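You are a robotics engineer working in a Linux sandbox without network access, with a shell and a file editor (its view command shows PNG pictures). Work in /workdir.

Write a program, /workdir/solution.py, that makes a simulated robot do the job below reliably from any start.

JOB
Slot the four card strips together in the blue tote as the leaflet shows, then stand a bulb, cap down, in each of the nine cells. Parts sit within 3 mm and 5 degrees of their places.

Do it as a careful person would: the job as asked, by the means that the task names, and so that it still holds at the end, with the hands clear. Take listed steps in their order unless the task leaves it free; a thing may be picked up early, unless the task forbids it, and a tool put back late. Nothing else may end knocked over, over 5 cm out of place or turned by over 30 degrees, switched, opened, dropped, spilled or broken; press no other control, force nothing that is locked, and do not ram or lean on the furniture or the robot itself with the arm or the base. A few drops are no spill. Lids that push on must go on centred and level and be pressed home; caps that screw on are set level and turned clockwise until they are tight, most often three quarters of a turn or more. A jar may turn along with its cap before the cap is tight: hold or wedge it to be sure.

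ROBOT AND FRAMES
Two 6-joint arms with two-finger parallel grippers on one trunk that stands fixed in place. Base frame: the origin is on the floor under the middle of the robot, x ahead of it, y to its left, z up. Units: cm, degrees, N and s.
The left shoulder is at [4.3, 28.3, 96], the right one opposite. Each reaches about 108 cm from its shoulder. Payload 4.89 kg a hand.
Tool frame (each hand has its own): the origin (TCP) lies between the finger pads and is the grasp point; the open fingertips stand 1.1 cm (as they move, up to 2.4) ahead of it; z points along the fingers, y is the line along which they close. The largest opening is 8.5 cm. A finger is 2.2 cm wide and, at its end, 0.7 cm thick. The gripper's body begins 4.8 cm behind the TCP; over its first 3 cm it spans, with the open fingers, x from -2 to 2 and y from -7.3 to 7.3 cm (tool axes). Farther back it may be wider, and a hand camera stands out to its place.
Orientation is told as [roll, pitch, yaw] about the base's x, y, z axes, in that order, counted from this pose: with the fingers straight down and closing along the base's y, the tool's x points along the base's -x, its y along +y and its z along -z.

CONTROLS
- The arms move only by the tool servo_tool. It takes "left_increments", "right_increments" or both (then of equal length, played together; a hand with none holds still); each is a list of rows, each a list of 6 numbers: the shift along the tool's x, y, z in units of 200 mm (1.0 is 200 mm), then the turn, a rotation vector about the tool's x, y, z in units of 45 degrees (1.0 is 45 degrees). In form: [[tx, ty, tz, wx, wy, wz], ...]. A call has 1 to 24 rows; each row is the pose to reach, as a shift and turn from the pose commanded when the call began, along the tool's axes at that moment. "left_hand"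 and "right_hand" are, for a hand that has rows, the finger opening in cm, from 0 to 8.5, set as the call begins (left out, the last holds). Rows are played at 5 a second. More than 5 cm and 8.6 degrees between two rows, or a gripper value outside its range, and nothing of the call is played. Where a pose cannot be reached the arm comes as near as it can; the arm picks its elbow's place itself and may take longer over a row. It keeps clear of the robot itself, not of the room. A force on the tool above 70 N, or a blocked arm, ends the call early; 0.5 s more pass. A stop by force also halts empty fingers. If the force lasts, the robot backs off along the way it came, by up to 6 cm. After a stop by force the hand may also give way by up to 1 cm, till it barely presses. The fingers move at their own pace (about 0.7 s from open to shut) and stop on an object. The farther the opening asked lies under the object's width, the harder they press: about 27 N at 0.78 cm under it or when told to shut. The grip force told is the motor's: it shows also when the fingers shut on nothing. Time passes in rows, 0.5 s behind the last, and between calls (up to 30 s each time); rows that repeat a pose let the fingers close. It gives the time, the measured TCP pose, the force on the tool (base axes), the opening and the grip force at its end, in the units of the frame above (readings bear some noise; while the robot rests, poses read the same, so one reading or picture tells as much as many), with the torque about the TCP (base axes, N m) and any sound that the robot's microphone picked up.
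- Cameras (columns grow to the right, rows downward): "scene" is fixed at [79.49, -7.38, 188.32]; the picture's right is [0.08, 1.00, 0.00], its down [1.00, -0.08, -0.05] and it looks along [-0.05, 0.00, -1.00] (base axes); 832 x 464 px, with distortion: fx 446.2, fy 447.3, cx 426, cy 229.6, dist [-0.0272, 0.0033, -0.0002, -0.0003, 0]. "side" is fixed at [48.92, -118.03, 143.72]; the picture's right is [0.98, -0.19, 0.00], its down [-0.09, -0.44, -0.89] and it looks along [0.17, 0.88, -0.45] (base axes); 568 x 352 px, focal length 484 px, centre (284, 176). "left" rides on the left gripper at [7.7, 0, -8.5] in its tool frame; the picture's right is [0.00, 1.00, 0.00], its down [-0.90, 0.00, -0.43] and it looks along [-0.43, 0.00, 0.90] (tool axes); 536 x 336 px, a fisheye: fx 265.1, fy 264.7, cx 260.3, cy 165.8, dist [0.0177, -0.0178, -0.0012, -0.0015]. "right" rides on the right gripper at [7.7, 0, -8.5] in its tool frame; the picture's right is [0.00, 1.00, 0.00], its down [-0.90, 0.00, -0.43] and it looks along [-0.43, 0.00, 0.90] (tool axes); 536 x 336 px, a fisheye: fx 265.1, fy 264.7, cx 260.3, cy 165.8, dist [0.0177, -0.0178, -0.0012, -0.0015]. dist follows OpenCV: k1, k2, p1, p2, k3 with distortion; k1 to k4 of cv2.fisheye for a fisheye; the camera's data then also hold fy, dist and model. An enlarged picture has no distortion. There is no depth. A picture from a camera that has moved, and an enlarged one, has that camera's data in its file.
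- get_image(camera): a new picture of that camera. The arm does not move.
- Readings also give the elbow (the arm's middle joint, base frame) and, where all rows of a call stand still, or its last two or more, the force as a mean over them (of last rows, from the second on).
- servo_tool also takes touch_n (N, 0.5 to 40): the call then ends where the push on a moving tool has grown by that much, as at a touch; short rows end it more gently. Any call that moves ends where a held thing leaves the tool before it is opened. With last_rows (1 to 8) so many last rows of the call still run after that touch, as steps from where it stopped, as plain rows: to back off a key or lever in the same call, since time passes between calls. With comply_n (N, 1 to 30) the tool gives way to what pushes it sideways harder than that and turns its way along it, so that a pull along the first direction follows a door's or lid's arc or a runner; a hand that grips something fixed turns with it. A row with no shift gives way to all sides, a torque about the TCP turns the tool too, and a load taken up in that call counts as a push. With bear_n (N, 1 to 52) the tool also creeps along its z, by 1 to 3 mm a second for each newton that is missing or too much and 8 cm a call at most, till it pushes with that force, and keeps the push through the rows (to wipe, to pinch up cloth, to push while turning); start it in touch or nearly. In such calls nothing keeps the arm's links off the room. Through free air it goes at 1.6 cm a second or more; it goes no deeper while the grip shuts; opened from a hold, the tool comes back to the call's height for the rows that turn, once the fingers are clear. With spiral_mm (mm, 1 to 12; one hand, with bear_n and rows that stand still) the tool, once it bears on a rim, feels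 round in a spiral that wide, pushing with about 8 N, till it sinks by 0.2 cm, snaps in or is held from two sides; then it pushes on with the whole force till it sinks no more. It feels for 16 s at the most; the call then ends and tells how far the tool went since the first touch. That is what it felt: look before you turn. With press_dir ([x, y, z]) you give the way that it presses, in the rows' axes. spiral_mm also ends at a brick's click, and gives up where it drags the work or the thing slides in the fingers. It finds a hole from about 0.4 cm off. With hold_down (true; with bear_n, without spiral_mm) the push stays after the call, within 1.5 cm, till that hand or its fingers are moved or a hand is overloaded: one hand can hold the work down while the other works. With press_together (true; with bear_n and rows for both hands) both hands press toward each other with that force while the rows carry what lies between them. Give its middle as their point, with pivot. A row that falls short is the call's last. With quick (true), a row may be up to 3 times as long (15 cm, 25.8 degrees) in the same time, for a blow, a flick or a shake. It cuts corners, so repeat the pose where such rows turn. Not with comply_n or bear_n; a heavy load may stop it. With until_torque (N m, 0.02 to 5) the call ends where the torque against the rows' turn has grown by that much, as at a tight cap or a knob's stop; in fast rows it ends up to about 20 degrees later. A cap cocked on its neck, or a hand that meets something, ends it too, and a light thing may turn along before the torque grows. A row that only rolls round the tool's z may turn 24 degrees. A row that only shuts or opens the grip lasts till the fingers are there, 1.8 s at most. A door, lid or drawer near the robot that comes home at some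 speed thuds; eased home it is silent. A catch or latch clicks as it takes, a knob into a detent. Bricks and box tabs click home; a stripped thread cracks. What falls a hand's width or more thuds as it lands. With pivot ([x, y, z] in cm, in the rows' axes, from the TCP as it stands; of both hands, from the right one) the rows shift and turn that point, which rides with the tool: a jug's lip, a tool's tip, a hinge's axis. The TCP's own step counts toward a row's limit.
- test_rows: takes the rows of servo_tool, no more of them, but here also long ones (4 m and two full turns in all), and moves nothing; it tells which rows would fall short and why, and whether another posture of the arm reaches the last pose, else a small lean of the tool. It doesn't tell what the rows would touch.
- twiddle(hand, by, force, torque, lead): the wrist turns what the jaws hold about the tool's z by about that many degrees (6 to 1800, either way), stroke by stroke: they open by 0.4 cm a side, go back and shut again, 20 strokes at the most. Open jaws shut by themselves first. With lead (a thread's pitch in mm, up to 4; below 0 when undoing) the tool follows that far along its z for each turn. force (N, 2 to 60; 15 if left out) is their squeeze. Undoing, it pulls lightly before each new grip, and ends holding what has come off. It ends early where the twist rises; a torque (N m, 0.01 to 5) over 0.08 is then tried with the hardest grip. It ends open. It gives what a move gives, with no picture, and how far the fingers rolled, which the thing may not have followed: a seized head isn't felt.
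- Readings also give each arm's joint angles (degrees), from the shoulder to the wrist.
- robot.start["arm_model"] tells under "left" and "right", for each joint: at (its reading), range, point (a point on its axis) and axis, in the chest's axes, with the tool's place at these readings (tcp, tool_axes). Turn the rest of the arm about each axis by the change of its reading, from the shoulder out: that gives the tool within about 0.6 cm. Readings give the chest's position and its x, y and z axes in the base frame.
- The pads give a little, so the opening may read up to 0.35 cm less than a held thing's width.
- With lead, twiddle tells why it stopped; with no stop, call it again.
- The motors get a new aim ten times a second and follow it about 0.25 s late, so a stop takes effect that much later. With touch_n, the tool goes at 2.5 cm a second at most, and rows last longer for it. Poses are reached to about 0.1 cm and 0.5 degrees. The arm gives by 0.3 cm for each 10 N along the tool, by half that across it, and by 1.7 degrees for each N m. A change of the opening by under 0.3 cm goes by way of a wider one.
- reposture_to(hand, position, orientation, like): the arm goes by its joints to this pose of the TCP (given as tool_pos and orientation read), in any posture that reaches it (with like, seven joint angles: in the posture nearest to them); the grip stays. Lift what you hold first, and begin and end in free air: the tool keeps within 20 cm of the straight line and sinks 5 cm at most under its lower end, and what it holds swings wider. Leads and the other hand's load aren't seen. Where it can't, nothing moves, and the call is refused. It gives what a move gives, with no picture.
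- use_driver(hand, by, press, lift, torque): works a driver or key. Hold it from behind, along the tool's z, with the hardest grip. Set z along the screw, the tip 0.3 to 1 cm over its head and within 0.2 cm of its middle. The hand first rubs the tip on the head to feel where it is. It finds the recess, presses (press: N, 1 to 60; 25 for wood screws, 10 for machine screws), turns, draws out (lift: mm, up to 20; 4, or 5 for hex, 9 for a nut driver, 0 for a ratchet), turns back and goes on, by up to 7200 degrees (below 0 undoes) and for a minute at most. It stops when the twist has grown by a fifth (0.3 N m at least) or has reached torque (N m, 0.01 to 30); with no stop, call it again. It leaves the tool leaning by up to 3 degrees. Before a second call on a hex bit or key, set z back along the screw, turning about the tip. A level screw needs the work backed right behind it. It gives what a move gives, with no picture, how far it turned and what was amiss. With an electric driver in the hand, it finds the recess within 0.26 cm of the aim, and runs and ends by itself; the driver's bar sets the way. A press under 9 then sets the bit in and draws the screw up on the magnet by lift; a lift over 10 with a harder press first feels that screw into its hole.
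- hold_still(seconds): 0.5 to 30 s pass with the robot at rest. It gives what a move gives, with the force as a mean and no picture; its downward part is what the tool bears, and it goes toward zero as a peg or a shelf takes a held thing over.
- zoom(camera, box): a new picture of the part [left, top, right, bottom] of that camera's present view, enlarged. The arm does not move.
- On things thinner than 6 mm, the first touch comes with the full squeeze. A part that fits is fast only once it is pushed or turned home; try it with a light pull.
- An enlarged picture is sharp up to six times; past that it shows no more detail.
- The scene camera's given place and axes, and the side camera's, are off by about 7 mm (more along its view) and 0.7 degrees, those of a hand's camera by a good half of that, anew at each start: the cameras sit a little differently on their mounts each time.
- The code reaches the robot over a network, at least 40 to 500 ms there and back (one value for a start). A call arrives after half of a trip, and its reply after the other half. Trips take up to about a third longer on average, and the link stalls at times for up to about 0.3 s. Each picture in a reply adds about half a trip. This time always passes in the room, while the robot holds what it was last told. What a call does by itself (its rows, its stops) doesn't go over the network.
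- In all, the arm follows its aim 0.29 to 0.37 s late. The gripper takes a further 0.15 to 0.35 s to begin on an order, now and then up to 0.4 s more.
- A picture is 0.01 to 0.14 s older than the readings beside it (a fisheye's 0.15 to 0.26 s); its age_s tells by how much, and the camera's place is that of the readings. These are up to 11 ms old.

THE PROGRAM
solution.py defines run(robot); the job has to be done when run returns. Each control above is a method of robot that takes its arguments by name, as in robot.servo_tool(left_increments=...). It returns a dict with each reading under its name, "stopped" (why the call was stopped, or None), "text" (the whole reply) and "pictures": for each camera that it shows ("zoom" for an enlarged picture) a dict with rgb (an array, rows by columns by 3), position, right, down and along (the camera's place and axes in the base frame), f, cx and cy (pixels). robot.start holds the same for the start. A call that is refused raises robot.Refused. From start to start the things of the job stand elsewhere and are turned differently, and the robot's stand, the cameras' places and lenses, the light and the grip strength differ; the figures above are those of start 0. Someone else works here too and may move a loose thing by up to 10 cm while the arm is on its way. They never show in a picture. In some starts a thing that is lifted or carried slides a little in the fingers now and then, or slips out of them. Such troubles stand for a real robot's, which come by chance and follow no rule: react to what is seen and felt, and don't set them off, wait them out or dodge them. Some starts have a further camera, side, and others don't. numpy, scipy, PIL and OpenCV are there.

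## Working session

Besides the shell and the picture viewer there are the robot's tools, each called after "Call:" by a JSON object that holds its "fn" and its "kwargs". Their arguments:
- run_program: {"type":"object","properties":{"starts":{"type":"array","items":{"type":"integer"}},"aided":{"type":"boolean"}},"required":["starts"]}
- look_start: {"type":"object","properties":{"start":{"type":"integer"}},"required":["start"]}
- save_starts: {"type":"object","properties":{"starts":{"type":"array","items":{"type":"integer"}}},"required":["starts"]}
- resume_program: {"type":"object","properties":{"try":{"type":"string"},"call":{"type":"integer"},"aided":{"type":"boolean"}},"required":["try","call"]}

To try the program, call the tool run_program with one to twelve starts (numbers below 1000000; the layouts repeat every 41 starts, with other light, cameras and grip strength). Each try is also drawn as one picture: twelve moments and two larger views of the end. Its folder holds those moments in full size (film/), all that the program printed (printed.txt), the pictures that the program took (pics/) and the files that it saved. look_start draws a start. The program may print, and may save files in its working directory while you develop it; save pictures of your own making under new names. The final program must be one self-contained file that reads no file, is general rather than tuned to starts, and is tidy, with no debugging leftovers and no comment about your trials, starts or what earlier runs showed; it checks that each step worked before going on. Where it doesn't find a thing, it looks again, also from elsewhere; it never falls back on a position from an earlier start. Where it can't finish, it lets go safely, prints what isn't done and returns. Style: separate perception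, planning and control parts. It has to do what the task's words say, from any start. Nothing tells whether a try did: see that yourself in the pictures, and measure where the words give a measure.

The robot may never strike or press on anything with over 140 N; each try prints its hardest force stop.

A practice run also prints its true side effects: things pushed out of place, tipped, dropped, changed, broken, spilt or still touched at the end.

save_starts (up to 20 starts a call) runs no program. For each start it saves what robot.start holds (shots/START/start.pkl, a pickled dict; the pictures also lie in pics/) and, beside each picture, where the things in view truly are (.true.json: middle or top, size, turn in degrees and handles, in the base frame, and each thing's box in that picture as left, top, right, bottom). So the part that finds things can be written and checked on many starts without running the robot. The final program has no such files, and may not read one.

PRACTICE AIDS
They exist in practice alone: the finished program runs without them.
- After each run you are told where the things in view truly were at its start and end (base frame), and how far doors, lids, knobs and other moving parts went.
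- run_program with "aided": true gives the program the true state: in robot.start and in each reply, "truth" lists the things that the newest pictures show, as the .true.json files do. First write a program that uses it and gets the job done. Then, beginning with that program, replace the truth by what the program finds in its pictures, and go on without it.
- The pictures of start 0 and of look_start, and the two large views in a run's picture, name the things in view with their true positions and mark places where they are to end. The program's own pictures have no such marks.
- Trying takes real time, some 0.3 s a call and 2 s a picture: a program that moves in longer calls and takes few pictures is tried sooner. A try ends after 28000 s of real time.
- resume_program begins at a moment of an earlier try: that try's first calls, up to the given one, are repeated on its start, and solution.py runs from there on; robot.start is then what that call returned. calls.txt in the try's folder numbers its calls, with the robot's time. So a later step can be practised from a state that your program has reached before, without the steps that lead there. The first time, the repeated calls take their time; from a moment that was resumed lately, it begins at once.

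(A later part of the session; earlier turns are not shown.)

```bash
cd /workdir; cat src/d_finding.py
```

```text
# ======================================================================================
# Perception: finding things
# ======================================================================================

WORKSPACE = np.array([[44, -68], [122, 68]])


def table_grid(step, z, low=WORKSPACE[0], high=WORKSPACE[1]):
    xs, ys = np.meshgrid(np.arange(low[0], high[0], step), np.arange(low[1], high[1], step))
    return np.c_[xs.ravel(), ys.ravel(), np.full(xs.size, z)]


def match(thing, poses, views):
    """How well the thing's pattern of colours meets the views in each of the poses; 1 at best."""
    score = np.zeros(len(poses))
    for points, measure, weight in thing.pattern():
        found = np.hstack([view.likeness(measure, apply(poses, points)) for view in views])
        seen = np.sum(~np.isnan(found), axis=1)
        unseen = np.maximum(0.6 * len(points) - seen, 0)
        score += weight * (np.nansum(found, axis=1) + 0.5 * unseen) / (seen + unseen)
    return score


def best_apart(poses, scores, count, distance, turned=180.0):
    """The indices of the best poses that differ from each other."""
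    chosen, left = [], np.argsort(-scores)
    while len(left) and len(chosen) < count:
        chosen.append(left[0])
        one, rest = poses[left[0]], poses[left]
        alike = np.minimum(*(np.abs(rest[:, :3, k] @ one[:3, k]) for k in (0, 1))) > np.cos(np.radians(turned))
        left = left[(gap(rest, one) > distance) | ~alike]
    return chosen


def climb(score, pose, spread, rounds=6, tries=60):
    """Improve a pose by trying ever smaller steps at random."""
    chance = np.random.default_rng(0)
    for scale in 0.7 ** np.arange(rounds):
        poses = pose @ twist(np.vstack([np.zeros(6), chance.normal(size=(tries, 6)) * spread * scale]))
        scores = score(poses)
        pose = poses[np.argmax(scores)]
    return pose, scores.max()


def flat(distance, degrees):
    """The spread of a thing that stands flat on the table."""
    return np.array([distance, distance, 0, 0, 0, degrees])


def find_standing(kind, views):
    """Search the table for a thing of this kind. Returns it in its likeliest pose, or None."""
    thing, spots = kind(None), table_grid(2.0, TABLE)
    points, measure, _ = thing.pattern()[0]
    probes = spots[:, None] + points[::3] * [0.5, 0.5, 1]
    promise = sum(np.nan_to_num(view.likeness(measure, probes)).mean(1) for view in views)
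    spots = spots[promise >= 0.4 * promise.max()]
    poses = (shift(spots)[:, None] @ turn(Z, np.array(kind.YAWS))).reshape(-1, 4, 4)
    best = best_apart(poses, match(thing, poses, views), 4, 6.0, 25.0)
    pose, score = max((climb(lambda tried: match(thing, tried, views), poses[k], flat(1.2, 6)) for k in best),
                      key=lambda found: found[1])
    return thing.at(pose) if score > 0.42 else None


def fit_around(thing, views, distance):
    """Fit a standing thing from several starts around its pose. Returns the best, and its support."""
    tries = [thing.at(thing.pose @ shift(distance * offset)) for offset in np.vstack([np.zeros(3), circle(6)])]
    supports = [fit(tried, views, flat(2, 5), (2 * distance, distance, 0.5, 0.3)) for tried in tries]
    return tries[np.argmax(supports)], max(supports)


def find_tote(views):
    """The tote is nearly square, so its outline has to tell which side is the longer one."""
    rough = find_standing(Tote, views)
    return rough and max((fit_around(rough.at(rough.pose @ turn(Z, yaw)), views, 1.5) for yaw in (0, 90)),
                         key=lambda found: found[1])[0]


def find_again(kind, known, views):
    """A standing thing in its present pose: where it was, if it shows there, or else where it fits best."""
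    thing, support = fit_around(known, views, 1.0) if known else (None, -1.0)
    rough = find_standing(kind, views) if support < 0.6 else None
    other, better = fit_around(rough, views, 1.0) if rough else (None, -1.0)
    return other if better > support + 0.2 else thing if support > 0.4 else known


def calibrate(tote, views, scene, mounts):
    """Fit the tote and the cameras' mounts together. Returns whether all pictures agree."""
    for mount in mounts.values():
        mount[:] = 0
    hands = [mounts[hand] for hand in HANDS]
    fit(tote, views, flat(3, 3), (2.5, 1.5, 1, 0.5), mounts=hands, mount_spread=[0.3] * 6)
    fit(tote, views, flat(1, 1), (0.4, 0.25, 0.15, 0.1), mounts=hands, mount_spread=[0.4] * 6)
    if len(views) < 4 or any(fit(tote, [view], flat(0, 0), (0.15,)) < 0.6 for view in views):
        return False
    rough, _ = climb(lambda poses: match(tote, poses, [scene]), tote.pose, flat(1.5, 0.5))
    seeming, _ = fit_around(tote.at(rough), [scene], 1.5)
    scene.mount[:3] = place(tote.pose - seeming.pose) @ scene.given[:3, :3]
    fit(tote, [scene], flat(0, 0), (1, 0.5, 0.3, 0.2), mounts=[scene.mount], mount_spread=[0.7, 0.7, 1.2, *[0.7] * 3])
    return True


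def find_holder(views):
    """The holder, with its outline fitted; or None."""
    rough = find_standing(Holder, views)
    if rough is None:
        return None
    holders = [rough.at(rough.pose @ shift(0.8 * offset)) for offset in np.vstack([np.zeros(3), circle(4)])]
    return max(holders, key=lambda holder: fit(holder, views, flat(1, 4), (1.0, 0.6, 0.4, 0.2)))


def depths_within(points, others):
    """How far each of the other points lies within the convex figure that the points make on the table."""
    if len(points) < 3:
        return np.full(len(others), -np.inf)
    hull = cv2.convexHull(points[:, :2].astype(np.float32))
    return np.array([cv2.pointPolygonTest(hull, (x, y), True) for x, y, _ in others])


def find_table(view):
    """Places all over the table's top, and those among them that lie well within its edges."""
    grid = table_grid(2.0, TABLE)
    depths = depths_within(grid[view.likeness(is_green, grid) > 0.9], grid)
    return grid[depths >= 0], grid[depths > 9]


def find_clutter(views, known):
    """Boxes for the large things that have no part in the job: they stand where no view shows the table's top."""
    step, grid = 1.5, table_grid(1.5, TABLE)
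    greens = seen_colours(grid, views, known, is_green)[..., 0]
    bare = np.any(greens > 0.9, axis=0)
    covered = ~bare & np.any(greens <= 0.9, axis=0) & (known.distance(grid) > 1) & (depths_within(grid[bare], grid) > 0)
    grid = grid.reshape(-1, np.sum(grid[:, 1] == grid[0, 1]), 3)
    covered = covered.reshape(grid.shape[:2])
    large = ndimage.binary_dilation(ndimage.binary_opening(covered, np.ones((4, 4))), iterations=3, mask=covered)
    rows = ndimage.label(large, [[0, 1, 0]] * 3)[0]
    return Solids([box(grid[row].min((0, 1)) - [step, step, 0], grid[row].max((0, 1)) + [step, step, 9.5])
                   for row in ndimage.find_objects(rows)])


# ---- strips

def seen_colours(points, views, blockers, measure=None):
    """The colours, or a measure of them, at points: one row a view, nan where a point is not in sight."""
    rows = []
    for view in views:
        hidden = ~view.shows(points) | (view.blockers + blockers).hide(points, place(view.pose))
        values = view.likeness(measure, points)[:, None] if measure else view.colours(points)
        rows.append(np.where(hidden[:, None], np.nan, values))
    return np.array(rows)


def known_mean(values):
    return np.nanmean(values) if np.any(~np.isnan(values)) else 0.0


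def colour_share(strip, views, blockers):
    """How much of what shows of a strip has the colour of its kind. Views that face it count most."""
    points = apply(strip.pose, strip.pattern()[0][0])
    shares = seen_colours(points, views, blockers, strip.measure)[..., 0]
    facing = np.abs([unit(place(view.pose) - points) @ strip.pose[:3, 1] for view in views]) ** 2 + 0.002
    return np.nansum(shares * facing) / max(facing[~np.isnan(shares)].sum(), 1e-6)


def slot_contrast(strip, views, blockers):
    """How much the colour in the slots differs from that of the card on both sides of them."""
    slots = np.array([[x, 0, strip.slot_side * z] for x in (-strip.slot, strip.slot) for z in (0.7, 1.3, 1.9, 2.5)])
    left, slot, right = (seen_colours(apply(strip.pose, slots + aside * X), views, blockers)
                         for aside in (-0.8, 0, 0.8))
    return known_mean(np.linalg.norm(slot - (left + right) / 2, axis=-1) - np.linalg.norm(left - right, axis=-1) / 2)


def right_way_up(strip, views, blockers):
    """The strip, turned over if its slots show on the other side."""
    over = strip.at(strip.pose @ turn(X, 180))
    return over if slot_contrast(over, views, blockers) > slot_contrast(strip, views, blockers) + 0.02 else strip


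def settle_strip(strip, views, blockers, spread):
    """Fit a strip from several starts along its length. Returns the best, and how sure it is."""
    tries = [strip.at(strip.pose @ shift(along * X)) for along in (0, -1.3, 1.3)]
    supports = [fit(tried, views, spread, (1.0, 0.6, 0.3, 0.2), blockers) for tried in tries]
    best = right_way_up(tries[np.argmax(supports)], views, blockers)
    support = fit(best, views, spread, (0.5, 0.3, 0.2, 0.12), blockers)
    return best, support * min(colour_share(best, views, blockers) / 0.6, 1)


def align_holder(holder, views):
    """The holder, shifted so that its slots lie under the strips' bright top edges. The strips hide its own ends."""
    tops = np.array([[x, y, Strip.HEIGHT / 2] for y in (0, -0.5, 0.5) for x in np.r_[-10:-5.5, 6:10.5]])
    poses = holder.pose @ shift(np.outer(np.arange(-2.4, 2.45, 0.05), Y))
    points = np.array([apply(holder.at(pose).slots(), tops) for pose in poses])
    reds = np.array([view.colours(points)[..., 0] * view.shows(points) for view in views])
    reds = reds.reshape(len(views), len(poses), 4, 3, -1)
    ridges = np.maximum(reds[..., 0, :] - reds[..., 1:, :].max(-2), 0).mean((0, 2, 3))
    return holder.at(poses[np.argmax(ridges)]) if ridges.max() > 2.5 * np.median(ridges) + 0.003 else holder


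def find_racked_strips(views, world):
    """The missing strips that stand in the holder."""
    missing, found = world.missing_strips(), []
    slots = [slot for slot in world.holder.slots() if all(gap(slot, strip.pose) > 2 for strip in world.strips)]
    for slot in slots if missing else ():
        blockers = sum((Strip('white', other).solids() for other in slots if other is not slot), world.solids())
        tries = [settle_strip(Strip(colour, slot), views, blockers, [1, 1, 0.1, 1, 0.2, 3]) for colour in missing]
        found.append(max(tries, key=lambda one: one[1]))
    found.sort(key=lambda one: -one[1])
    return [strip for colour, count in missing.items()
            for strip in [strip for strip, sureness in found if strip.colour == colour and sureness > 0.6][:count]]


def stray_patches(colour, view, world):
    """Places where a picture shows a strip's colour that no known thing accounts for."""
    measure, grid = Strip(colour, None, stray=True).measure, world.table + 2 * Z
    probes = grid[:, None] + np.vstack([circle(6) * 2, circle(8) * 4])
    scores = np.nan_to_num(view.muted(measure, world.lookalikes(colour), world.table).likeness(measure, probes)).mean(1)
    return [grid[k] for k in best_apart(shift(grid), scores, 3, 18.0) if scores[k] > 0.3]


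def strip_match(strip, poses, views):
    """Like `match`, but each view counts by how much of the strip's face it sees."""
    weights = np.array([np.abs(np.sum(poses[:, :3, 1] * unit(place(view.pose) - place(poses)), -1))
                        * view.shows(place(poses)) for view in views])
    return np.sum(weights * [match(strip, poses, [view]) for view in views], axis=0) / (weights.sum(0) + 0.4)


def laid_flat(strip, views, blockers):
    """A strip that very nearly lies flat on the table does so exactly."""
    if apply(strip.pose, strip.grid(3.0))[:, 2].max() < TABLE + 0.7:
        face = strip.pose[:3, 1] * np.sign(strip.pose[2, 1])
        level = turn(unit(np.cross(face, Z)), angle(face, Z)) @ strip.pose
        strip.pose = frame(level[:3, :3], [*place(strip.pose)[:2], TABLE + Strip.THICK / 2])
        fit(strip, views, [0.3, 0, 0.3, 0, 1, 0], (0.3, 0.15), blockers)
    return strip


def has_own_room(strip, world):
    """Whether a strip stays outside of the things that are known already."""
    points = apply(strip.pose, strip.grid(0.5))
    return (np.mean(world.things().distance(points) < 0) < 0.2
            and np.mean(world.contents(bulbs=False).distance(points) < 0) < 0.05)


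def find_stray_strip(colour, middle, views, world):
    """A strip that lies or leans in any way near a place, and how sure it is."""
    strip, fixed = Strip(colour, None, stray=True), world.solids()
    masked = [view.muted(strip.measure, world.lookalikes(colour), world.table) for view in views]
    centres = np.vstack([table_grid(1.5, TABLE + z, middle[:2] - 16, middle[:2] + 16) for z in np.arange(0.2, 10, 1.4)])
    probes = centres[:, None] + np.vstack([np.zeros(3), np.eye(3), -np.eye(3)]) * 1.5
    promise = np.mean([np.nan_to_num(view.likeness(strip.measure, probes), nan=0.3).mean(1) for view in masked], axis=0)
    turns = np.array([turn(Z, yaw) @ turn(Y, pitch) @ turn(X, roll) for yaw in range(0, 180, 10)
                      for pitch in (-14, 0, 14) for roll in (-60, -30, 0, 30, 60, 90)])
    poses = (shift(centres[np.argsort(-promise)[:450]])[:, None] @ turns).reshape(-1, 4, 4)
    corners = np.array(list(itertools.product((-1, 1), (0,), (-1, 1)))) * strip.half
    poses = poses[apply(poses, corners)[..., 2].min(1) > TABLE - 1.5]

    def score(tried):
        depth = np.maximum(-fixed.distance(apply(tried, strip.balls()[::4, :3]), 0.5), 0).max(1)
        return strip_match(strip, tried, masked) - 0.15 * depth

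    scores = np.concatenate([strip_match(strip, part, masked) for part in np.array_split(poses, 12)])
    rough = [climb(score, poses[k], [1.5, 0.8, 0.8, 12, 4, 4], 10, 100)
             for k in best_apart(poses, scores, 12, 2.5, 20.0)]
    poses, scores = (np.array(column) for column in zip(*rough))
    found = [settle_strip(strip.at(poses[k]), views, fixed, [1.5, 1, 1, 10, 4, 4])
             for k in best_apart(poses, scores, 5, 1.0, 8.0)]
    return max(((laid_flat(one, views, fixed), sureness) for one, sureness in found
                if strip_match(strip, one.pose[None], masked)[0] > 0.1 and has_own_room(one, world)),
               key=lambda one: one[1], default=(None, 0.0))


def is_home(strip, views, blockers):
    """Whether a strip is seen in this very pose."""
    seen = strip.at(strip.pose)
    support = fit(seen, views, [0.1, 0.1, 1, 0.5, 3, 0.3], (1.0, 0.5, 0.25, 0.12), blockers)
    rise = np.abs(apply(inverse(strip.pose) @ seen.pose, np.outer([-1, 1], X) * strip.half[0])[:, 2]).max()
    return support > 0.52 and rise < 0.45


# ---- bulbs

def roundness(view, centres, count):
    """How well a pale ball of a globe's size stands out at each centre, from 0 to 1; nan if unseen."""
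    facing = pointing(centres - place(view.pose), centres)
    core, inner, outer = (view.likeness(paleness, apply(facing, circle(count) * Bulb.RADIUS * share))
                          for share in (0.4, 0.78, 1.22))
    inner = np.minimum(core, inner)
    return np.mean(np.clip((inner - outer) / (inner + 0.05) / 0.35, 0, 1) * np.clip(inner / 0.1 - 2.2, 0, 1), axis=1)


def search_globes(views, low, high, blockers):
    """The centres of globes between two corners of the table, the surest first."""
    centres = np.vstack([table_grid(0.45, TABLE + z, low, high) for z in (2.45, 3.2, 4.2, 5.3, 6.37, 6.97)])
    pale = np.array([view.likeness(paleness, centres) for view in views])
    centres = centres[np.sum(pale > 0.28, axis=0) >= np.maximum(0.5 * np.sum(~np.isnan(pale), axis=0), 1)]
    centres = centres[blockers.distance(centres, 2.0) > 1.2]
    if len(centres):
        centres = centres[np.any([roundness(view, centres, 4) > 0.65 for view in views], axis=0)]
    if not len(centres):
        return []
    scores = np.array([np.where((view.blockers + blockers).hide(centres, place(view.pose), 0.7), np.nan,
                                roundness(view, centres, 16)) for view in views])
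    counts = np.sum(~np.isnan(scores), axis=0) + 0.5
    found, free = [], np.ones(len(centres), bool)
    while True:
        totals = free * (np.nansum(scores, axis=0) + 0.15) / counts
        best = np.argmax(totals)
        if totals[best] < 0.62:
            return found
        found.append(centres[best])
        free &= np.linalg.norm(centres - centres[best], axis=1) > 4.2
        for view, row in zip(views, scores):
            eye = place(view.pose)
            if row[best] > 0.4:
                row[np.linalg.norm(np.cross(centres - eye, unit(centres[best] - eye)), axis=1) < 1.5] *= 0.3


def likely_leans(centre, views, others):
    """The likeliest poses of a bulb with its globe here: the stem shows, and the cap rests on something low."""
    leans, azimuths = (grid.ravel() for grid in np.meshgrid(np.arange(0, 181, 4.0), np.arange(0, 360, 6.0)))
    axes = (turn(Z, azimuths) @ turn(Y, leans))[:, :3, 2]
    stem = Bulb(None).balls()[1:]
    gaps = (others.distance(centre + stem[:, 2:3] * axes[:, None], 4.0) - stem[:, 3]).min(1)
    doubts = 3 * np.abs(gaps) + leans / 80
    likely = np.argsort(doubts)[:900]
    axes, scores = axes[likely], -doubts[likely] * len(views)
    depths, across = (grid.reshape(-1, 1) for grid in np.meshgrid(np.arange(1.5, 5.3, 0.75), (-0.9, 0, 0.9)))
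    for view in views:
        eye = place(view.pose)
        normal = np.cross(axes, unit(centre - eye))
        points = centre - depths * axes[:, None] + across * unit(normal)[:, None]
        hidden = (view.blockers + others).hide(points.reshape(-1, 3), eye, 0, 0.8).reshape(points.shape[:-1])
        beside = np.linalg.norm(np.cross(unit(points - eye), centre - eye), axis=-1) > Bulb.RADIUS + 0.25
        votes = np.nan_to_num(view.likeness(is_white, points) - 0.4) * beside * ~hidden
        scores += votes.sum(1) * np.linalg.norm(normal, axis=1)
    return pointing(axes[best_apart(shift(axes), scores, 6, np.radians(9))], centre)


def showing(views, point):
    """The views that have a point in sight."""
    return [view for view in views if view.shows(point) and not view.blockers.hide(point[None], place(view.pose))[0]]


def upright_bulb(centre, world):
    """The bulb, if a globe at this place stands on its cap in a socket or freely; else None."""
    for tray in filter(None, (world.tote, world.carrier)):
        for cell in tray.CELLS:
            seat = place(tray.seat(cell))
            if np.linalg.norm((centre - seat)[:2]) < 0.6 and abs(centre[2] - seat[2]) < 0.4:
                return Bulb(pointing(centre - seat + Z * Bulb.FOOT, [*centre[:2], seat[2]]))
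    floor = TABLE + (Carrier.FLOOR if world.carrier and world.carrier.covers(centre) else 0)
    props = sum((thing.solids() for thing in (world.tote, world.holder, *world.strips) if thing), Solids())
    if abs(centre[2] - floor - Bulb.FOOT) < 0.65 and props.distance(centre[None])[0] > Bulb.RADIUS + 0.15:
        return Bulb(shift([*centre[:2], floor + Bulb.FOOT]))
    return None


def find_bulbs(views, world, low=WORKSPACE[0], high=WORKSPACE[1]):
    """The bulbs between two corners of the table, loose or in the tote."""
    fixed = world.solids(bulbs=False)
    globes = [Globe(shift(centre)) for centre in search_globes(views, low, high, world.bystanders())]
    bulbs = []
    for globe in globes:
        rivals = Solids(balls=[[*place(other.pose), Bulb.RADIUS] for other in globes if other is not globe])
        others = fixed + rivals
        seen = showing(views, place(globe.pose))
        support = fit(globe, seen, [1, 1, 1, 0, 0, 0], (0.8, 0.4, 0.2, 0.15), others)
        if support < 0.5 or fixed.distance(place(globe.pose)[None])[0] < Bulb.RADIUS - 1.0:
            continue
        bulb = upright_bulb(place(globe.pose), world)
        if bulb is None:
            pale = rivals + world.lookalikes('white', bulbs=False)
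            masked = [view.muted(is_white, pale, world.table) for view in seen]
            tries = [Bulb(pose) for pose in likely_leans(place(globe.pose), masked, others)]
            supports = [fit(tried, seen, [0.1, 0.1, 0.1, 1, 5, 0], (0.5, 0.3, 0.15), others) for tried in tries]
            bulb = tries[np.argmax(supports - 0.015 * np.arange(len(tries)))]
        sights = np.array([place(view.pose) - place(bulb.pose) for view in seen])
        bulb.sure = bulb.lean() < 5 and angle(sights[:, None], sights).max() > 14
        bulbs.append(bulb)
    return bulbs


# ---- checks at work

def still_there(thing, views, blockers):
    """Whether a thing is where it is thought to be. If so, its pose is refined."""
    if isinstance(thing, Strip):
        seen = thing.at(thing.pose)
        support = fit(seen, views, [0.2, 0.2, 0.15, 0.5, 0.3, 1.0], (0.6, 0.3, 0.15, 0.1), blockers)
        good = support > (0.45 if colour_share(seen, views, blockers) > 0.3 else 0.7)
    elif isinstance(thing, Holder):
        seen = thing.at(thing.pose)
        good = fit(seen, views, flat(0.02, 0.1), (0.4, 0.2), blockers) > 0.5
    else:
        seen = Globe(shift(place(thing.pose)))
        good = fit(seen, views, [0.5, 0.5, 0.12, 0, 0, 0], (0.8, 0.4, 0.2, 0.1), blockers) > 0.55
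        seen.pose = frame(thing.pose[:3, :3], place(seen.pose))
    if good and gap(seen.pose, thing.pose) < 0.8:
        thing.pose = seen.pose
        return True
    return False


def refit_held_bulb(bulb, views, blockers):
    """Fit a held bulb. It is taken to have swung in the fingers only if that fits clearly better.

    How far it points toward a pad is fitted only if it is seen from two sides."""
    slid = max((bulb.at(shift(slide * Z) @ bulb.pose) for slide in (0, 0.7, -0.7)),
               key=lambda one: fit(one, views, [1, 0.1, 1, 0.3, 0.3, 0], (1.0, 0.6, 0.3, 0.15), blockers))
    tips, give = ((0, 12, -12), 9) if len(views) > 2 else ((0,), 1)
    best = slid.at(slid.pose)
    most = fit(best, views, [0.2, 0.1, 0.2, give, max(give, 3), 0], (0.15, 0.15, 0.1), blockers) + 0.03
    for swing, tip in itertools.product((5, -5, 12, -12, 22, -22, 35, -35, 50, -50, 70, -70), tips):
        tried = slid.at(slid.pose @ turn(Y, swing) @ turn(X, tip))
        support = fit(tried, views, [0.5, 0.1, 0.5, give, 9, 0], (0.6, 0.4, 0.25, 0.15, 0.1), blockers)
        if support > most + 0.02:
            best, most = tried, support
    return best, most


def refit_held_strip(strip, tool, views, blockers):
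    """Fit a held strip, and judge the fit by the views that show its face."""
    closing = np.abs(tool[:3, 1] @ strip.pose[:3, :3])
    spread = np.r_[1.3 - 1.2 * closing, 2 + 7 * closing]
    if closing[1] > 0.9:
        spread[[1, 3, 5]] = 0.05, 0.7, 0.5
    facing = [view for view in views if abs(unit(place(view.pose) - place(tool)) @ strip.pose[:3, 1]) > 0.25]
    slides = [(x, 0, z) for x, z in itertools.product(np.arange(-3.5, 3.6, 0.7), repeat=2)]
    pad = tool @ shift(Z)
    moves = (shift(slides)[:, None] @ turn(Y, np.arange(-80, 81, 4))).reshape(-1, 4, 4)
    poses = pad @ moves @ inverse(pad) @ strip.pose
    scores = strip_match(strip, poses, views) - 0.01 * gap(poses, strip.pose)
    likely = poses[best_apart(poses, scores, 5, 1.0, 6.0)]
    best, most = strip, 0.0
    for pose, farthest in [(strip.pose, 0.25), (strip.pose, 1.0)] + [(pose, 1.0) for pose in likely]:
        tried = strip.at(pose)
        fit(tried, views, spread, np.minimum((1.0, 0.6, 0.4, 0.25, 0.15, 0.1), farthest), blockers)
        support = fit(tried, facing, np.zeros(6), (0.12,), blockers)
        if support > most + 0.03:
            best, most = tried, support
    if strip.stray and facing:
        best = right_way_up(best, facing, blockers)
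    return best, most


def refit_held(thing, tool, views, blockers):
    """Fit a held thing, which may have slid or swung between the pads. Returns it and its support."""
    if isinstance(thing, Bulb):
        return refit_held_bulb(thing, views, blockers)
    return refit_held_strip(thing, tool, views, blockers)
```

```bash
cd /workdir; cat src/b_models.py
```

```text
# ======================================================================================
# Models of the things
#
# Each has a pose, the solids that it takes up, and an outline: points on the edges that an
# eye sees, their outward normals, and the mix of red, green and blue that falls off there.
# ======================================================================================

REDNESS = np.array([1.0, 0.0, 0.0])
BLUENESS = np.array([0.0, -1.0, 1.0])
BRIGHT_BLUE = np.array([0.0, 0.0, 1.0])
NOT_GREEN = np.array([1.0, -1.0, 0.0])
OWN_COLOUR = np.zeros(3)  # in place of a mix: the colour changes from the thing's own to any other


def edge(start, end, outward, eye, colour, spacing=0.6):
    """The outline of one straight edge, as rows of point, normal and colour."""
    start, end = np.asarray(start, float), np.asarray(end, float)
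    count = max(1, round(np.linalg.norm(end - start) / spacing))
    points = start + np.outer((np.arange(count) + 0.5) / count, end - start)
    normals = unit(np.cross(end - start, points - eye))
    normals *= np.sign(normals @ outward)[:, None]
    return np.c_[points, normals, np.tile(colour, (count, 1))]


def ring(centre, radius, sign, eye, colour):
    """The outline of a level ring's outer (+1) or inner (-1) edge, where its wall is in sight."""
    out = circle(20)
    points = centre + radius * out
    normals = unit(np.cross(np.cross(Z, out), points - eye))
    normals *= np.sign(sign * np.sum(normals * out, 1))[:, None]
    rows = np.c_[points, normals, np.tile(colour, (len(out), 1))]
    return rows[np.sum(sign * out * unit(eye - points), 1) > 0.02]


def rectangle(half_x, half_y, z=0.0, count=6):
    """Points on the border of a level rectangle."""
    along, ones = np.linspace(-1, 1, count + 2)[1:-1], np.ones(count)
    border = np.vstack([np.c_[along, ones], np.c_[along, -ones], np.c_[ones, along], np.c_[-ones, along]])
    return np.c_[border * [half_x, half_y], np.full(len(border), z)]


def sides(halves):
    """For each side of a level rectangle: its outward direction and distance, its own direction and half length."""
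    return [(sign * out, halves[k], along, halves[1 - k])
            for k, (out, along) in enumerate([(X, Y), (Y, X)]) for sign in (1, -1)]


def is_blue(rgb):
    return np.clip((rgb[..., 2] - rgb[..., :2].max(-1)) / (rgb[..., 2] + 0.05) / 0.1 - 1.2, 0, 1)


def is_green(rgb):
    return np.clip((rgb[..., 1] - rgb[..., 0]) / (rgb[..., 1] + 0.03) / 0.12 - 1.2, 0, 1) * (1 - is_blue(rgb))


def is_plain(rgb):
    """Neither the table's green nor the tote's blue."""
    return 1 - is_green(rgb) - is_blue(rgb)


def is_dark(rgb):
    return is_plain(rgb) * np.clip((0.5 - rgb[..., 0]) / 0.1, 0, 1)


def is_light(rgb):
    return is_plain(rgb) - is_dark(rgb)


def warmth(rgb):
    return (rgb[..., 0] - rgb[..., 2]) / (rgb[..., 0] + 0.03)


def is_brown(rgb):
    return np.clip((warmth(rgb) - 0.25) / 0.12, 0, 1) * np.clip(rgb[..., 0] / 0.1 - 2, 0, 1)


def is_wood(rgb):
    return np.clip((warmth(rgb) - 0.15) / 0.12, 0, 1) * np.clip(rgb[..., 0] / 0.1 - 2, 0, 1)


def is_glaring_brown(rgb):
    """Brown, or the pale yellow of brown card that mirrors the light."""
    yellowness = (rgb[..., 1] - rgb[..., 2]) / (rgb[..., 0] + 0.03)
    glare = is_plain(rgb) * np.clip((rgb[..., 0] - 0.55) / 0.1, 0, 1) * np.clip((yellowness - 0.07) / 0.04, 0, 1)
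    return np.maximum(is_brown(rgb), glare)


def is_white(rgb):
    return is_plain(rgb) * np.clip((rgb[..., 0] - 0.3) / 0.12, 0, 1) * np.clip((0.39 - warmth(rgb)) / 0.12, 0, 1)


def paleness(rgb):
    return rgb.min(-1)


class Thing:
    SHADED = False  # whether parts of it may look darker than what lies behind them

    def __init__(self, pose):
        self.pose = pose

    def at(self, pose):
        """The same thing in another pose."""
        other = copy.copy(self)
        other.pose = pose
        return other

    def solids(self):
        return self.shape().moved(self.pose)


class Tray(Thing):
    """A tray with three by three sockets for bulbs. Its origin is the middle of its underside."""
    CELLS = list(itertools.product((-1, 0, 1), repeat=2))
    YAWS = range(-45, 45, 10)

    def socket(self, cell, height):
        return np.array([cell[0] * self.PITCH[0], cell[1] * self.PITCH[1], height])

    def seat(self, cell):
        """The pose of a bulb that stands in a cell's socket."""
        return self.pose @ shift(self.socket(cell, self.FLOOR + Bulb.FOOT))

    def covers(self, point):
        return np.all(np.abs(apply(inverse(self.pose), [point])[0, :2]) < self.HALF)

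    def socket_outlines(self, eye, colour):
        return [ring(self.socket(cell, self.SOCKET_TOP), radius, sign, eye, colour)
                for cell in self.CELLS for radius, sign in zip(self.SOCKET_RADII, (-1, 1))]

    def socket_boxes(self):
        corner = np.array([self.SOCKET_RADII[1], self.SOCKET_RADII[1], 0]) * 0.93
        return [box(self.socket(cell, 0) - corner, self.socket(cell, self.SOCKET_TOP) + corner)
                for cell in self.CELLS]


class Tote(Tray):
    HALF, HEIGHT, WALL, FLOOR = (12.4, 11.5), 5.6, 0.37, 0.4
    PITCH, SOCKET_TOP, SOCKET_RADII = (8.0, 7.4), 2.62, (1.385, 1.74)
    GROOVES = list(itertools.product(('white', 'brown'), (-1, 1)))

    def pattern(self):
        inside = np.vstack([rectangle(10.4, 9.5, 4), rectangle(5, 5, 2, 2)])
        return [(inside, is_blue, 2), (inside, is_green, -2), (rectangle(14.9, 14, 4), is_blue, -1)]

    def walls(self):
        boxes = []
        for out, distance, along, half in sides(self.HALF):
            middle = out * (distance - self.WALL / 2) + Z * self.HEIGHT / 2
            boxes.append((shift(middle), np.abs(out) * self.WALL / 2 + along * half + Z * self.HEIGHT / 2))
        return boxes

    def shape(self):
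        floor = box([-self.HALF[0], -self.HALF[1], 0], [*self.HALF, self.FLOOR])
        return Solids(self.walls() + [floor] + self.socket_boxes())

    def outline(self, eye, coarse):
        rows = []
        for out, distance, along, half in sides(self.HALF):
            ends = np.outer([-1, 1], along) * (half - 0.7) + out * distance
            top = ends + Z * self.HEIGHT
            if eye @ out < distance:
                rows.append(edge(*top, out + Z, eye, BLUENESS))
                if not coarse and eye @ out < distance - 2:
                    rows.append(edge(*(top - out * self.WALL), -out, eye, BRIGHT_BLUE))
            else:
                rows.append(edge(*ends, out - Z, eye, BLUENESS, 0.6 if coarse else 2.0))
                if not coarse and eye @ out > distance + 2:
                    rows.append(edge(*top, out, eye, BRIGHT_BLUE))
        if not coarse:
            rings = np.vstack(self.socket_outlines(eye, BRIGHT_BLUE))
            rows.append(rings[~Solids(self.walls()).hide(rings[:, :3], eye)])
        return np.vstack(rows)

    def groove(self, key):
        """The pose of a strip that is home in one of the two pairs of grooves for its colour."""
        colour, side = key
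        height = self.FLOOR + Strip.HEIGHT / 2
        if colour == 'white':
            return self.pose @ shift([0, side * self.PITCH[1] / 2, height])
        return self.pose @ shift([side * self.PITCH[0] / 2, 0, height]) @ turn(Z, 90)


class Carrier(Tray):
    HALF, FLOOR = (10.8, 10.8), 0.6
    PITCH, SOCKET_TOP, SOCKET_RADII = (8.0, 8.0), 2.8, (1.42, 1.97)

    def pattern(self):
        inside = np.vstack([rectangle(9.6, 9.6), rectangle(4, 4, 0, 3)])
        return [(inside, is_dark, 1), (rectangle(12.2, 12.2), is_plain, -1)]

    def shape(self):
        return Solids([box([-self.HALF[0], -self.HALF[1], 0], [*self.HALF, self.FLOOR])] + self.socket_boxes())

    def outline(self, eye, coarse):
        rows = []
        for out, distance, along, half in sides(self.HALF):
            ends = np.outer([-1, 1], along) * (half - 0.5) + out * distance
            far = eye @ out < distance
            rows.append(edge(*(ends + Z * self.FLOOR * far), out + (Z if far else -Z), eye, NOT_GREEN,
                             0.6 if coarse else 1.5))
        return np.vstack(rows if coarse else rows + self.socket_outlines(eye, REDNESS))


class Strip(Thing):
    """A card strip, x along it and z up as it stands in the tote: a white one has its two slots
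    in the top edge, a brown one in the bottom edge."""
    HEIGHT, THICK, SLOT_DEPTH, SLOT_WIDTH = 6.6, 0.3, 3.4, 0.42
    KINDS = {'white': (23.8, 4.0, 1), 'brown': (22.0, 3.7, -1)}

    def __init__(self, colour, pose, stray=False):
        super().__init__(pose)
        self.colour, self.stray = colour, stray
        self.length, self.slot, self.slot_side = self.KINDS[colour]
        self.half = np.array([self.length, self.THICK, self.HEIGHT]) / 2
        self.measure = is_white if colour == 'white' else is_glaring_brown if stray else is_brown

    def shape(self):
        return Solids([box(-self.half, self.half)])

    def pattern(self):
        x, z = self.half[0], self.half[2]
        inside = np.vstack([rectangle(x - 0.6, z - 0.6, count=4), rectangle(x - 5, 0.9, count=2)])
        outside = rectangle(x + 0.8, z + 0.8, count=4)
        return [(inside[:, [0, 2, 1]], self.measure, 1), (outside[:, [0, 2, 1]], self.measure, -1)]

    def balls(self):
        xs = np.linspace(0.3 - self.half[0], self.half[0] - 0.3, 17)
        return np.array([[x, 0, z, 0.3] for x in xs for z in (-3.0, -1.5, 0, 1.5, 3.0)])

    def grid(self, spacing, inset=0.0):
        """Points all over its middle plane."""
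        xs, zs = (np.linspace(-half, half, round(2 * half / spacing) + 1) for half in self.half[::2] - inset)
        return np.array([[x, 0, z] for x in xs for z in zs])

    def borders(self, coarse):
        """The straight pieces of the cut border, as start, end and outward direction."""
        x, z, up = self.half[0] - 0.2, self.half[2], self.slot_side * Z
        pieces = [(-x * X - z * up, x * X - z * up, -up)]
        pieces += [(s * self.half[0] * X - (z - 0.3) * Z, s * self.half[0] * X + (z - 0.3) * Z, s * X)
                   for s in (-1, 1)]
        stops = [-x, -self.slot - 0.6, -self.slot + 0.6, self.slot - 0.6, self.slot + 0.6, x]
        pieces += [(a * X + z * up, b * X + z * up, up) for a, b in zip(stops[::2], stops[1::2])]
        if not coarse:
            for middle, s in itertools.product((-self.slot, self.slot), (-1, 1)):
                wall = (middle + s * self.SLOT_WIDTH / 2) * X
                pieces.append((wall + (z - self.SLOT_DEPTH + 0.5) * up, wall + (z - 0.9) * up, -s * X))
        return pieces

    def outline(self, eye, coarse):
        face = Y * np.sign(eye[1])
        near = face * self.half[1]
        edge_on = abs(eye[1]) < 0.04 * np.linalg.norm(eye)
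        rows = [np.zeros((0, 9))]
        for start, end, out in self.borders(coarse):
            spacing = 0.35 if out[0] else 0.7
            in_slot = out[0] and abs(start[0]) < self.half[0]
            sight = eye - (start + end) / 2
            if in_slot and abs(sight[0]) > 0.6 * abs(sight[1]):
                continue
            colour = REDNESS if edge_on or (out[2] > 0 and unit(sight)[2] > 0.2) else OWN_COLOUR
            if sight @ out > 0:
                rows.append(edge(start - near, end - near, out - face, eye, colour, spacing))
                if edge_on or (out[2] > 0 and not coarse and sight @ out > abs(sight[1])):
                    rows.append(edge(start + near, end + near, face - out * 0.1, eye, colour, spacing))
            elif not edge_on:
                rows.append(edge(start + near, end + near, out + face, eye, colour, spacing))
        return np.vstack(rows)


class Bulb(Thing):
    """A bulb. Its origin is the middle of the globe, and z points away from the cap."""
    RADIUS, FOOT = 2.41, 6.35
    SHADED = True
    PROFILE = np.array([(2.24, -0.87), (1.96, -1.6), (1.6, -2.4), (1.37, -3.2), (1.27, -3.9), (1.29, -5.4),
                        (1.26, -5.53), (1.14, -5.69), (0.88, -5.79)])

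    def __init__(self, pose, sure=True):
        super().__init__(pose)
        self.sure = sure

    def balls(self):
        return np.array([[0, 0, 0, self.RADIUS], [0, 0, -2.0, 1.7], [0, 0, -3.6, 1.34], [0, 0, -5.05, 1.3]])

    def shape(self):
        return Solids(balls=self.balls())

    def lean(self):
        return angle(self.pose[:3, 2], Z)

    def globe_outline(self, eye, count=48):
        distance = np.linalg.norm(eye)
        sine = self.RADIUS / distance
        toward = pointing(eye, np.zeros(3))
        normals = apply(toward, circle(count) * np.sqrt(1 - sine ** 2) + sine * Z)
        return np.c_[normals * self.RADIUS, normals, np.tile(REDNESS, (count, 1))]

    def stem_outline(self, eye):
        lengths = np.r_[0, np.cumsum(np.linalg.norm(np.diff(self.PROFILE, axis=0), axis=1))]
        along = np.r_[np.arange(0, lengths[-4], 0.25), np.arange(lengths[-4], lengths[-1], 0.07)]
        radius, height = (np.interp(along, lengths, column) for column in self.PROFILE.T)
        slope = ndimage.gaussian_filter1d(np.gradient(np.c_[radius, height], along, axis=0), 1.5, axis=0)
        out, up = unit(slope[:, ::-1] * [-1, 1]).T
        aside = max(np.hypot(eye[0], eye[1]), 1e-6)
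        cosine = (out * radius + up * (height - eye[2])) / np.maximum(out * aside, 1e-6)
        rows = []
        for sign in (1, -1):
            bearing = np.arctan2(eye[1], eye[0]) + sign * np.arccos(np.clip(cosine, -1, 1))
            way = np.c_[np.cos(bearing), np.sin(bearing)]
            rows.append(np.c_[way * radius[:, None], height, way * out[:, None], up,
                              np.tile(REDNESS, (len(way), 1))][np.abs(cosine) < 1])
        rows = np.vstack(rows)
        return rows[~Solids(balls=self.balls()[:2]).hide(rows[:, :3], eye, margin=0.08, skip=1.0)]

    def outline(self, eye, coarse):
        globe = self.globe_outline(eye)
        return np.vstack([globe[globe[:, 2] > self.PROFILE[0, 1]], self.stem_outline(eye)])


class Globe(Bulb):
    """A bulb whose cap is yet to be found."""

    def outline(self, eye, coarse):
        return self.globe_outline(eye)


class Holder(Thing):
    """The wooden stand of the strips, x along the strips."""
    PITCH, FLOOR = 5.0, 0.8
    YAWS = range(-90, 90, 15)

    def pattern(self):
        inside = np.vstack([rectangle(4, 8.5, 1), rectangle(1, 5, 2, 3)])
        return [(inside, is_wood, 1), (rectangle(15, 13, 3), is_plain, -0.6),
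                (rectangle(6.2, 10.7, 0.8), is_wood, -0.4)]

    def slots(self):
        """The poses of strips that stand in it."""
        return self.pose @ shift([[0, k * self.PITCH, self.FLOOR + Strip.HEIGHT / 2] for k in (-1.5, -0.5, 0.5, 1.5)])

    def shape(self):
        return Solids([box([-5, -9.5, 0], [5, 9.5, self.FLOOR]), box([-2.2, -9.5, 0], [2.2, 9.5, 2.6])])

    def outline(self, eye, coarse):
        return np.vstack([edge(*(np.outer([-1, 1], along) * (half - 0.2) + out * distance + Z * self.FLOOR),
                               out + Z * (eye @ out < distance), eye, REDNESS)
                          for out, distance, along, half in sides((5, 9.5))])


class Leaflet(Thing):
    """The leaflet on its card stand. Its origin is under the middle of its lower edge, and x points behind it."""
    HALF, SHEET = (15.0, 21.0), shift(0.55 * Z) @ turn(Y, -60) @ shift(15 * X)
    YAWS = range(-60, 61, 10)

    def pattern(self):
        inside, outside = (rectangle(self.HALF[0] + step, self.HALF[1] + step, count=8) for step in (-1.2, 2))
        return [(apply(self.SHEET, inside), is_light, 1), (apply(self.SHEET, outside), is_light, -1)]

    def shape(self):
        sheet = self.SHEET @ shift(-0.15 * Z), np.add([*self.HALF, 0.15], 0.25)
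        foot = box([0, -self.HALF[1], 0], [18.5, self.HALF[1], 0.3])
        return Solids([sheet, foot, box([4.5, -13, 0], [18.5, 13, 8]), box([11, -13, 0], [16.5, 13, 19])])

    def outline(self, eye, coarse):
        up, side = self.SHEET[:3, :2].T * np.array(self.HALF)[:, None]
        return np.vstack([edge(place(self.SHEET) + out - along, place(self.SHEET) + out + along, out, eye, REDNESS, 1.5)
                          for out, along in ((up, side), (-up, side), (side, up), (-side, up))])
```

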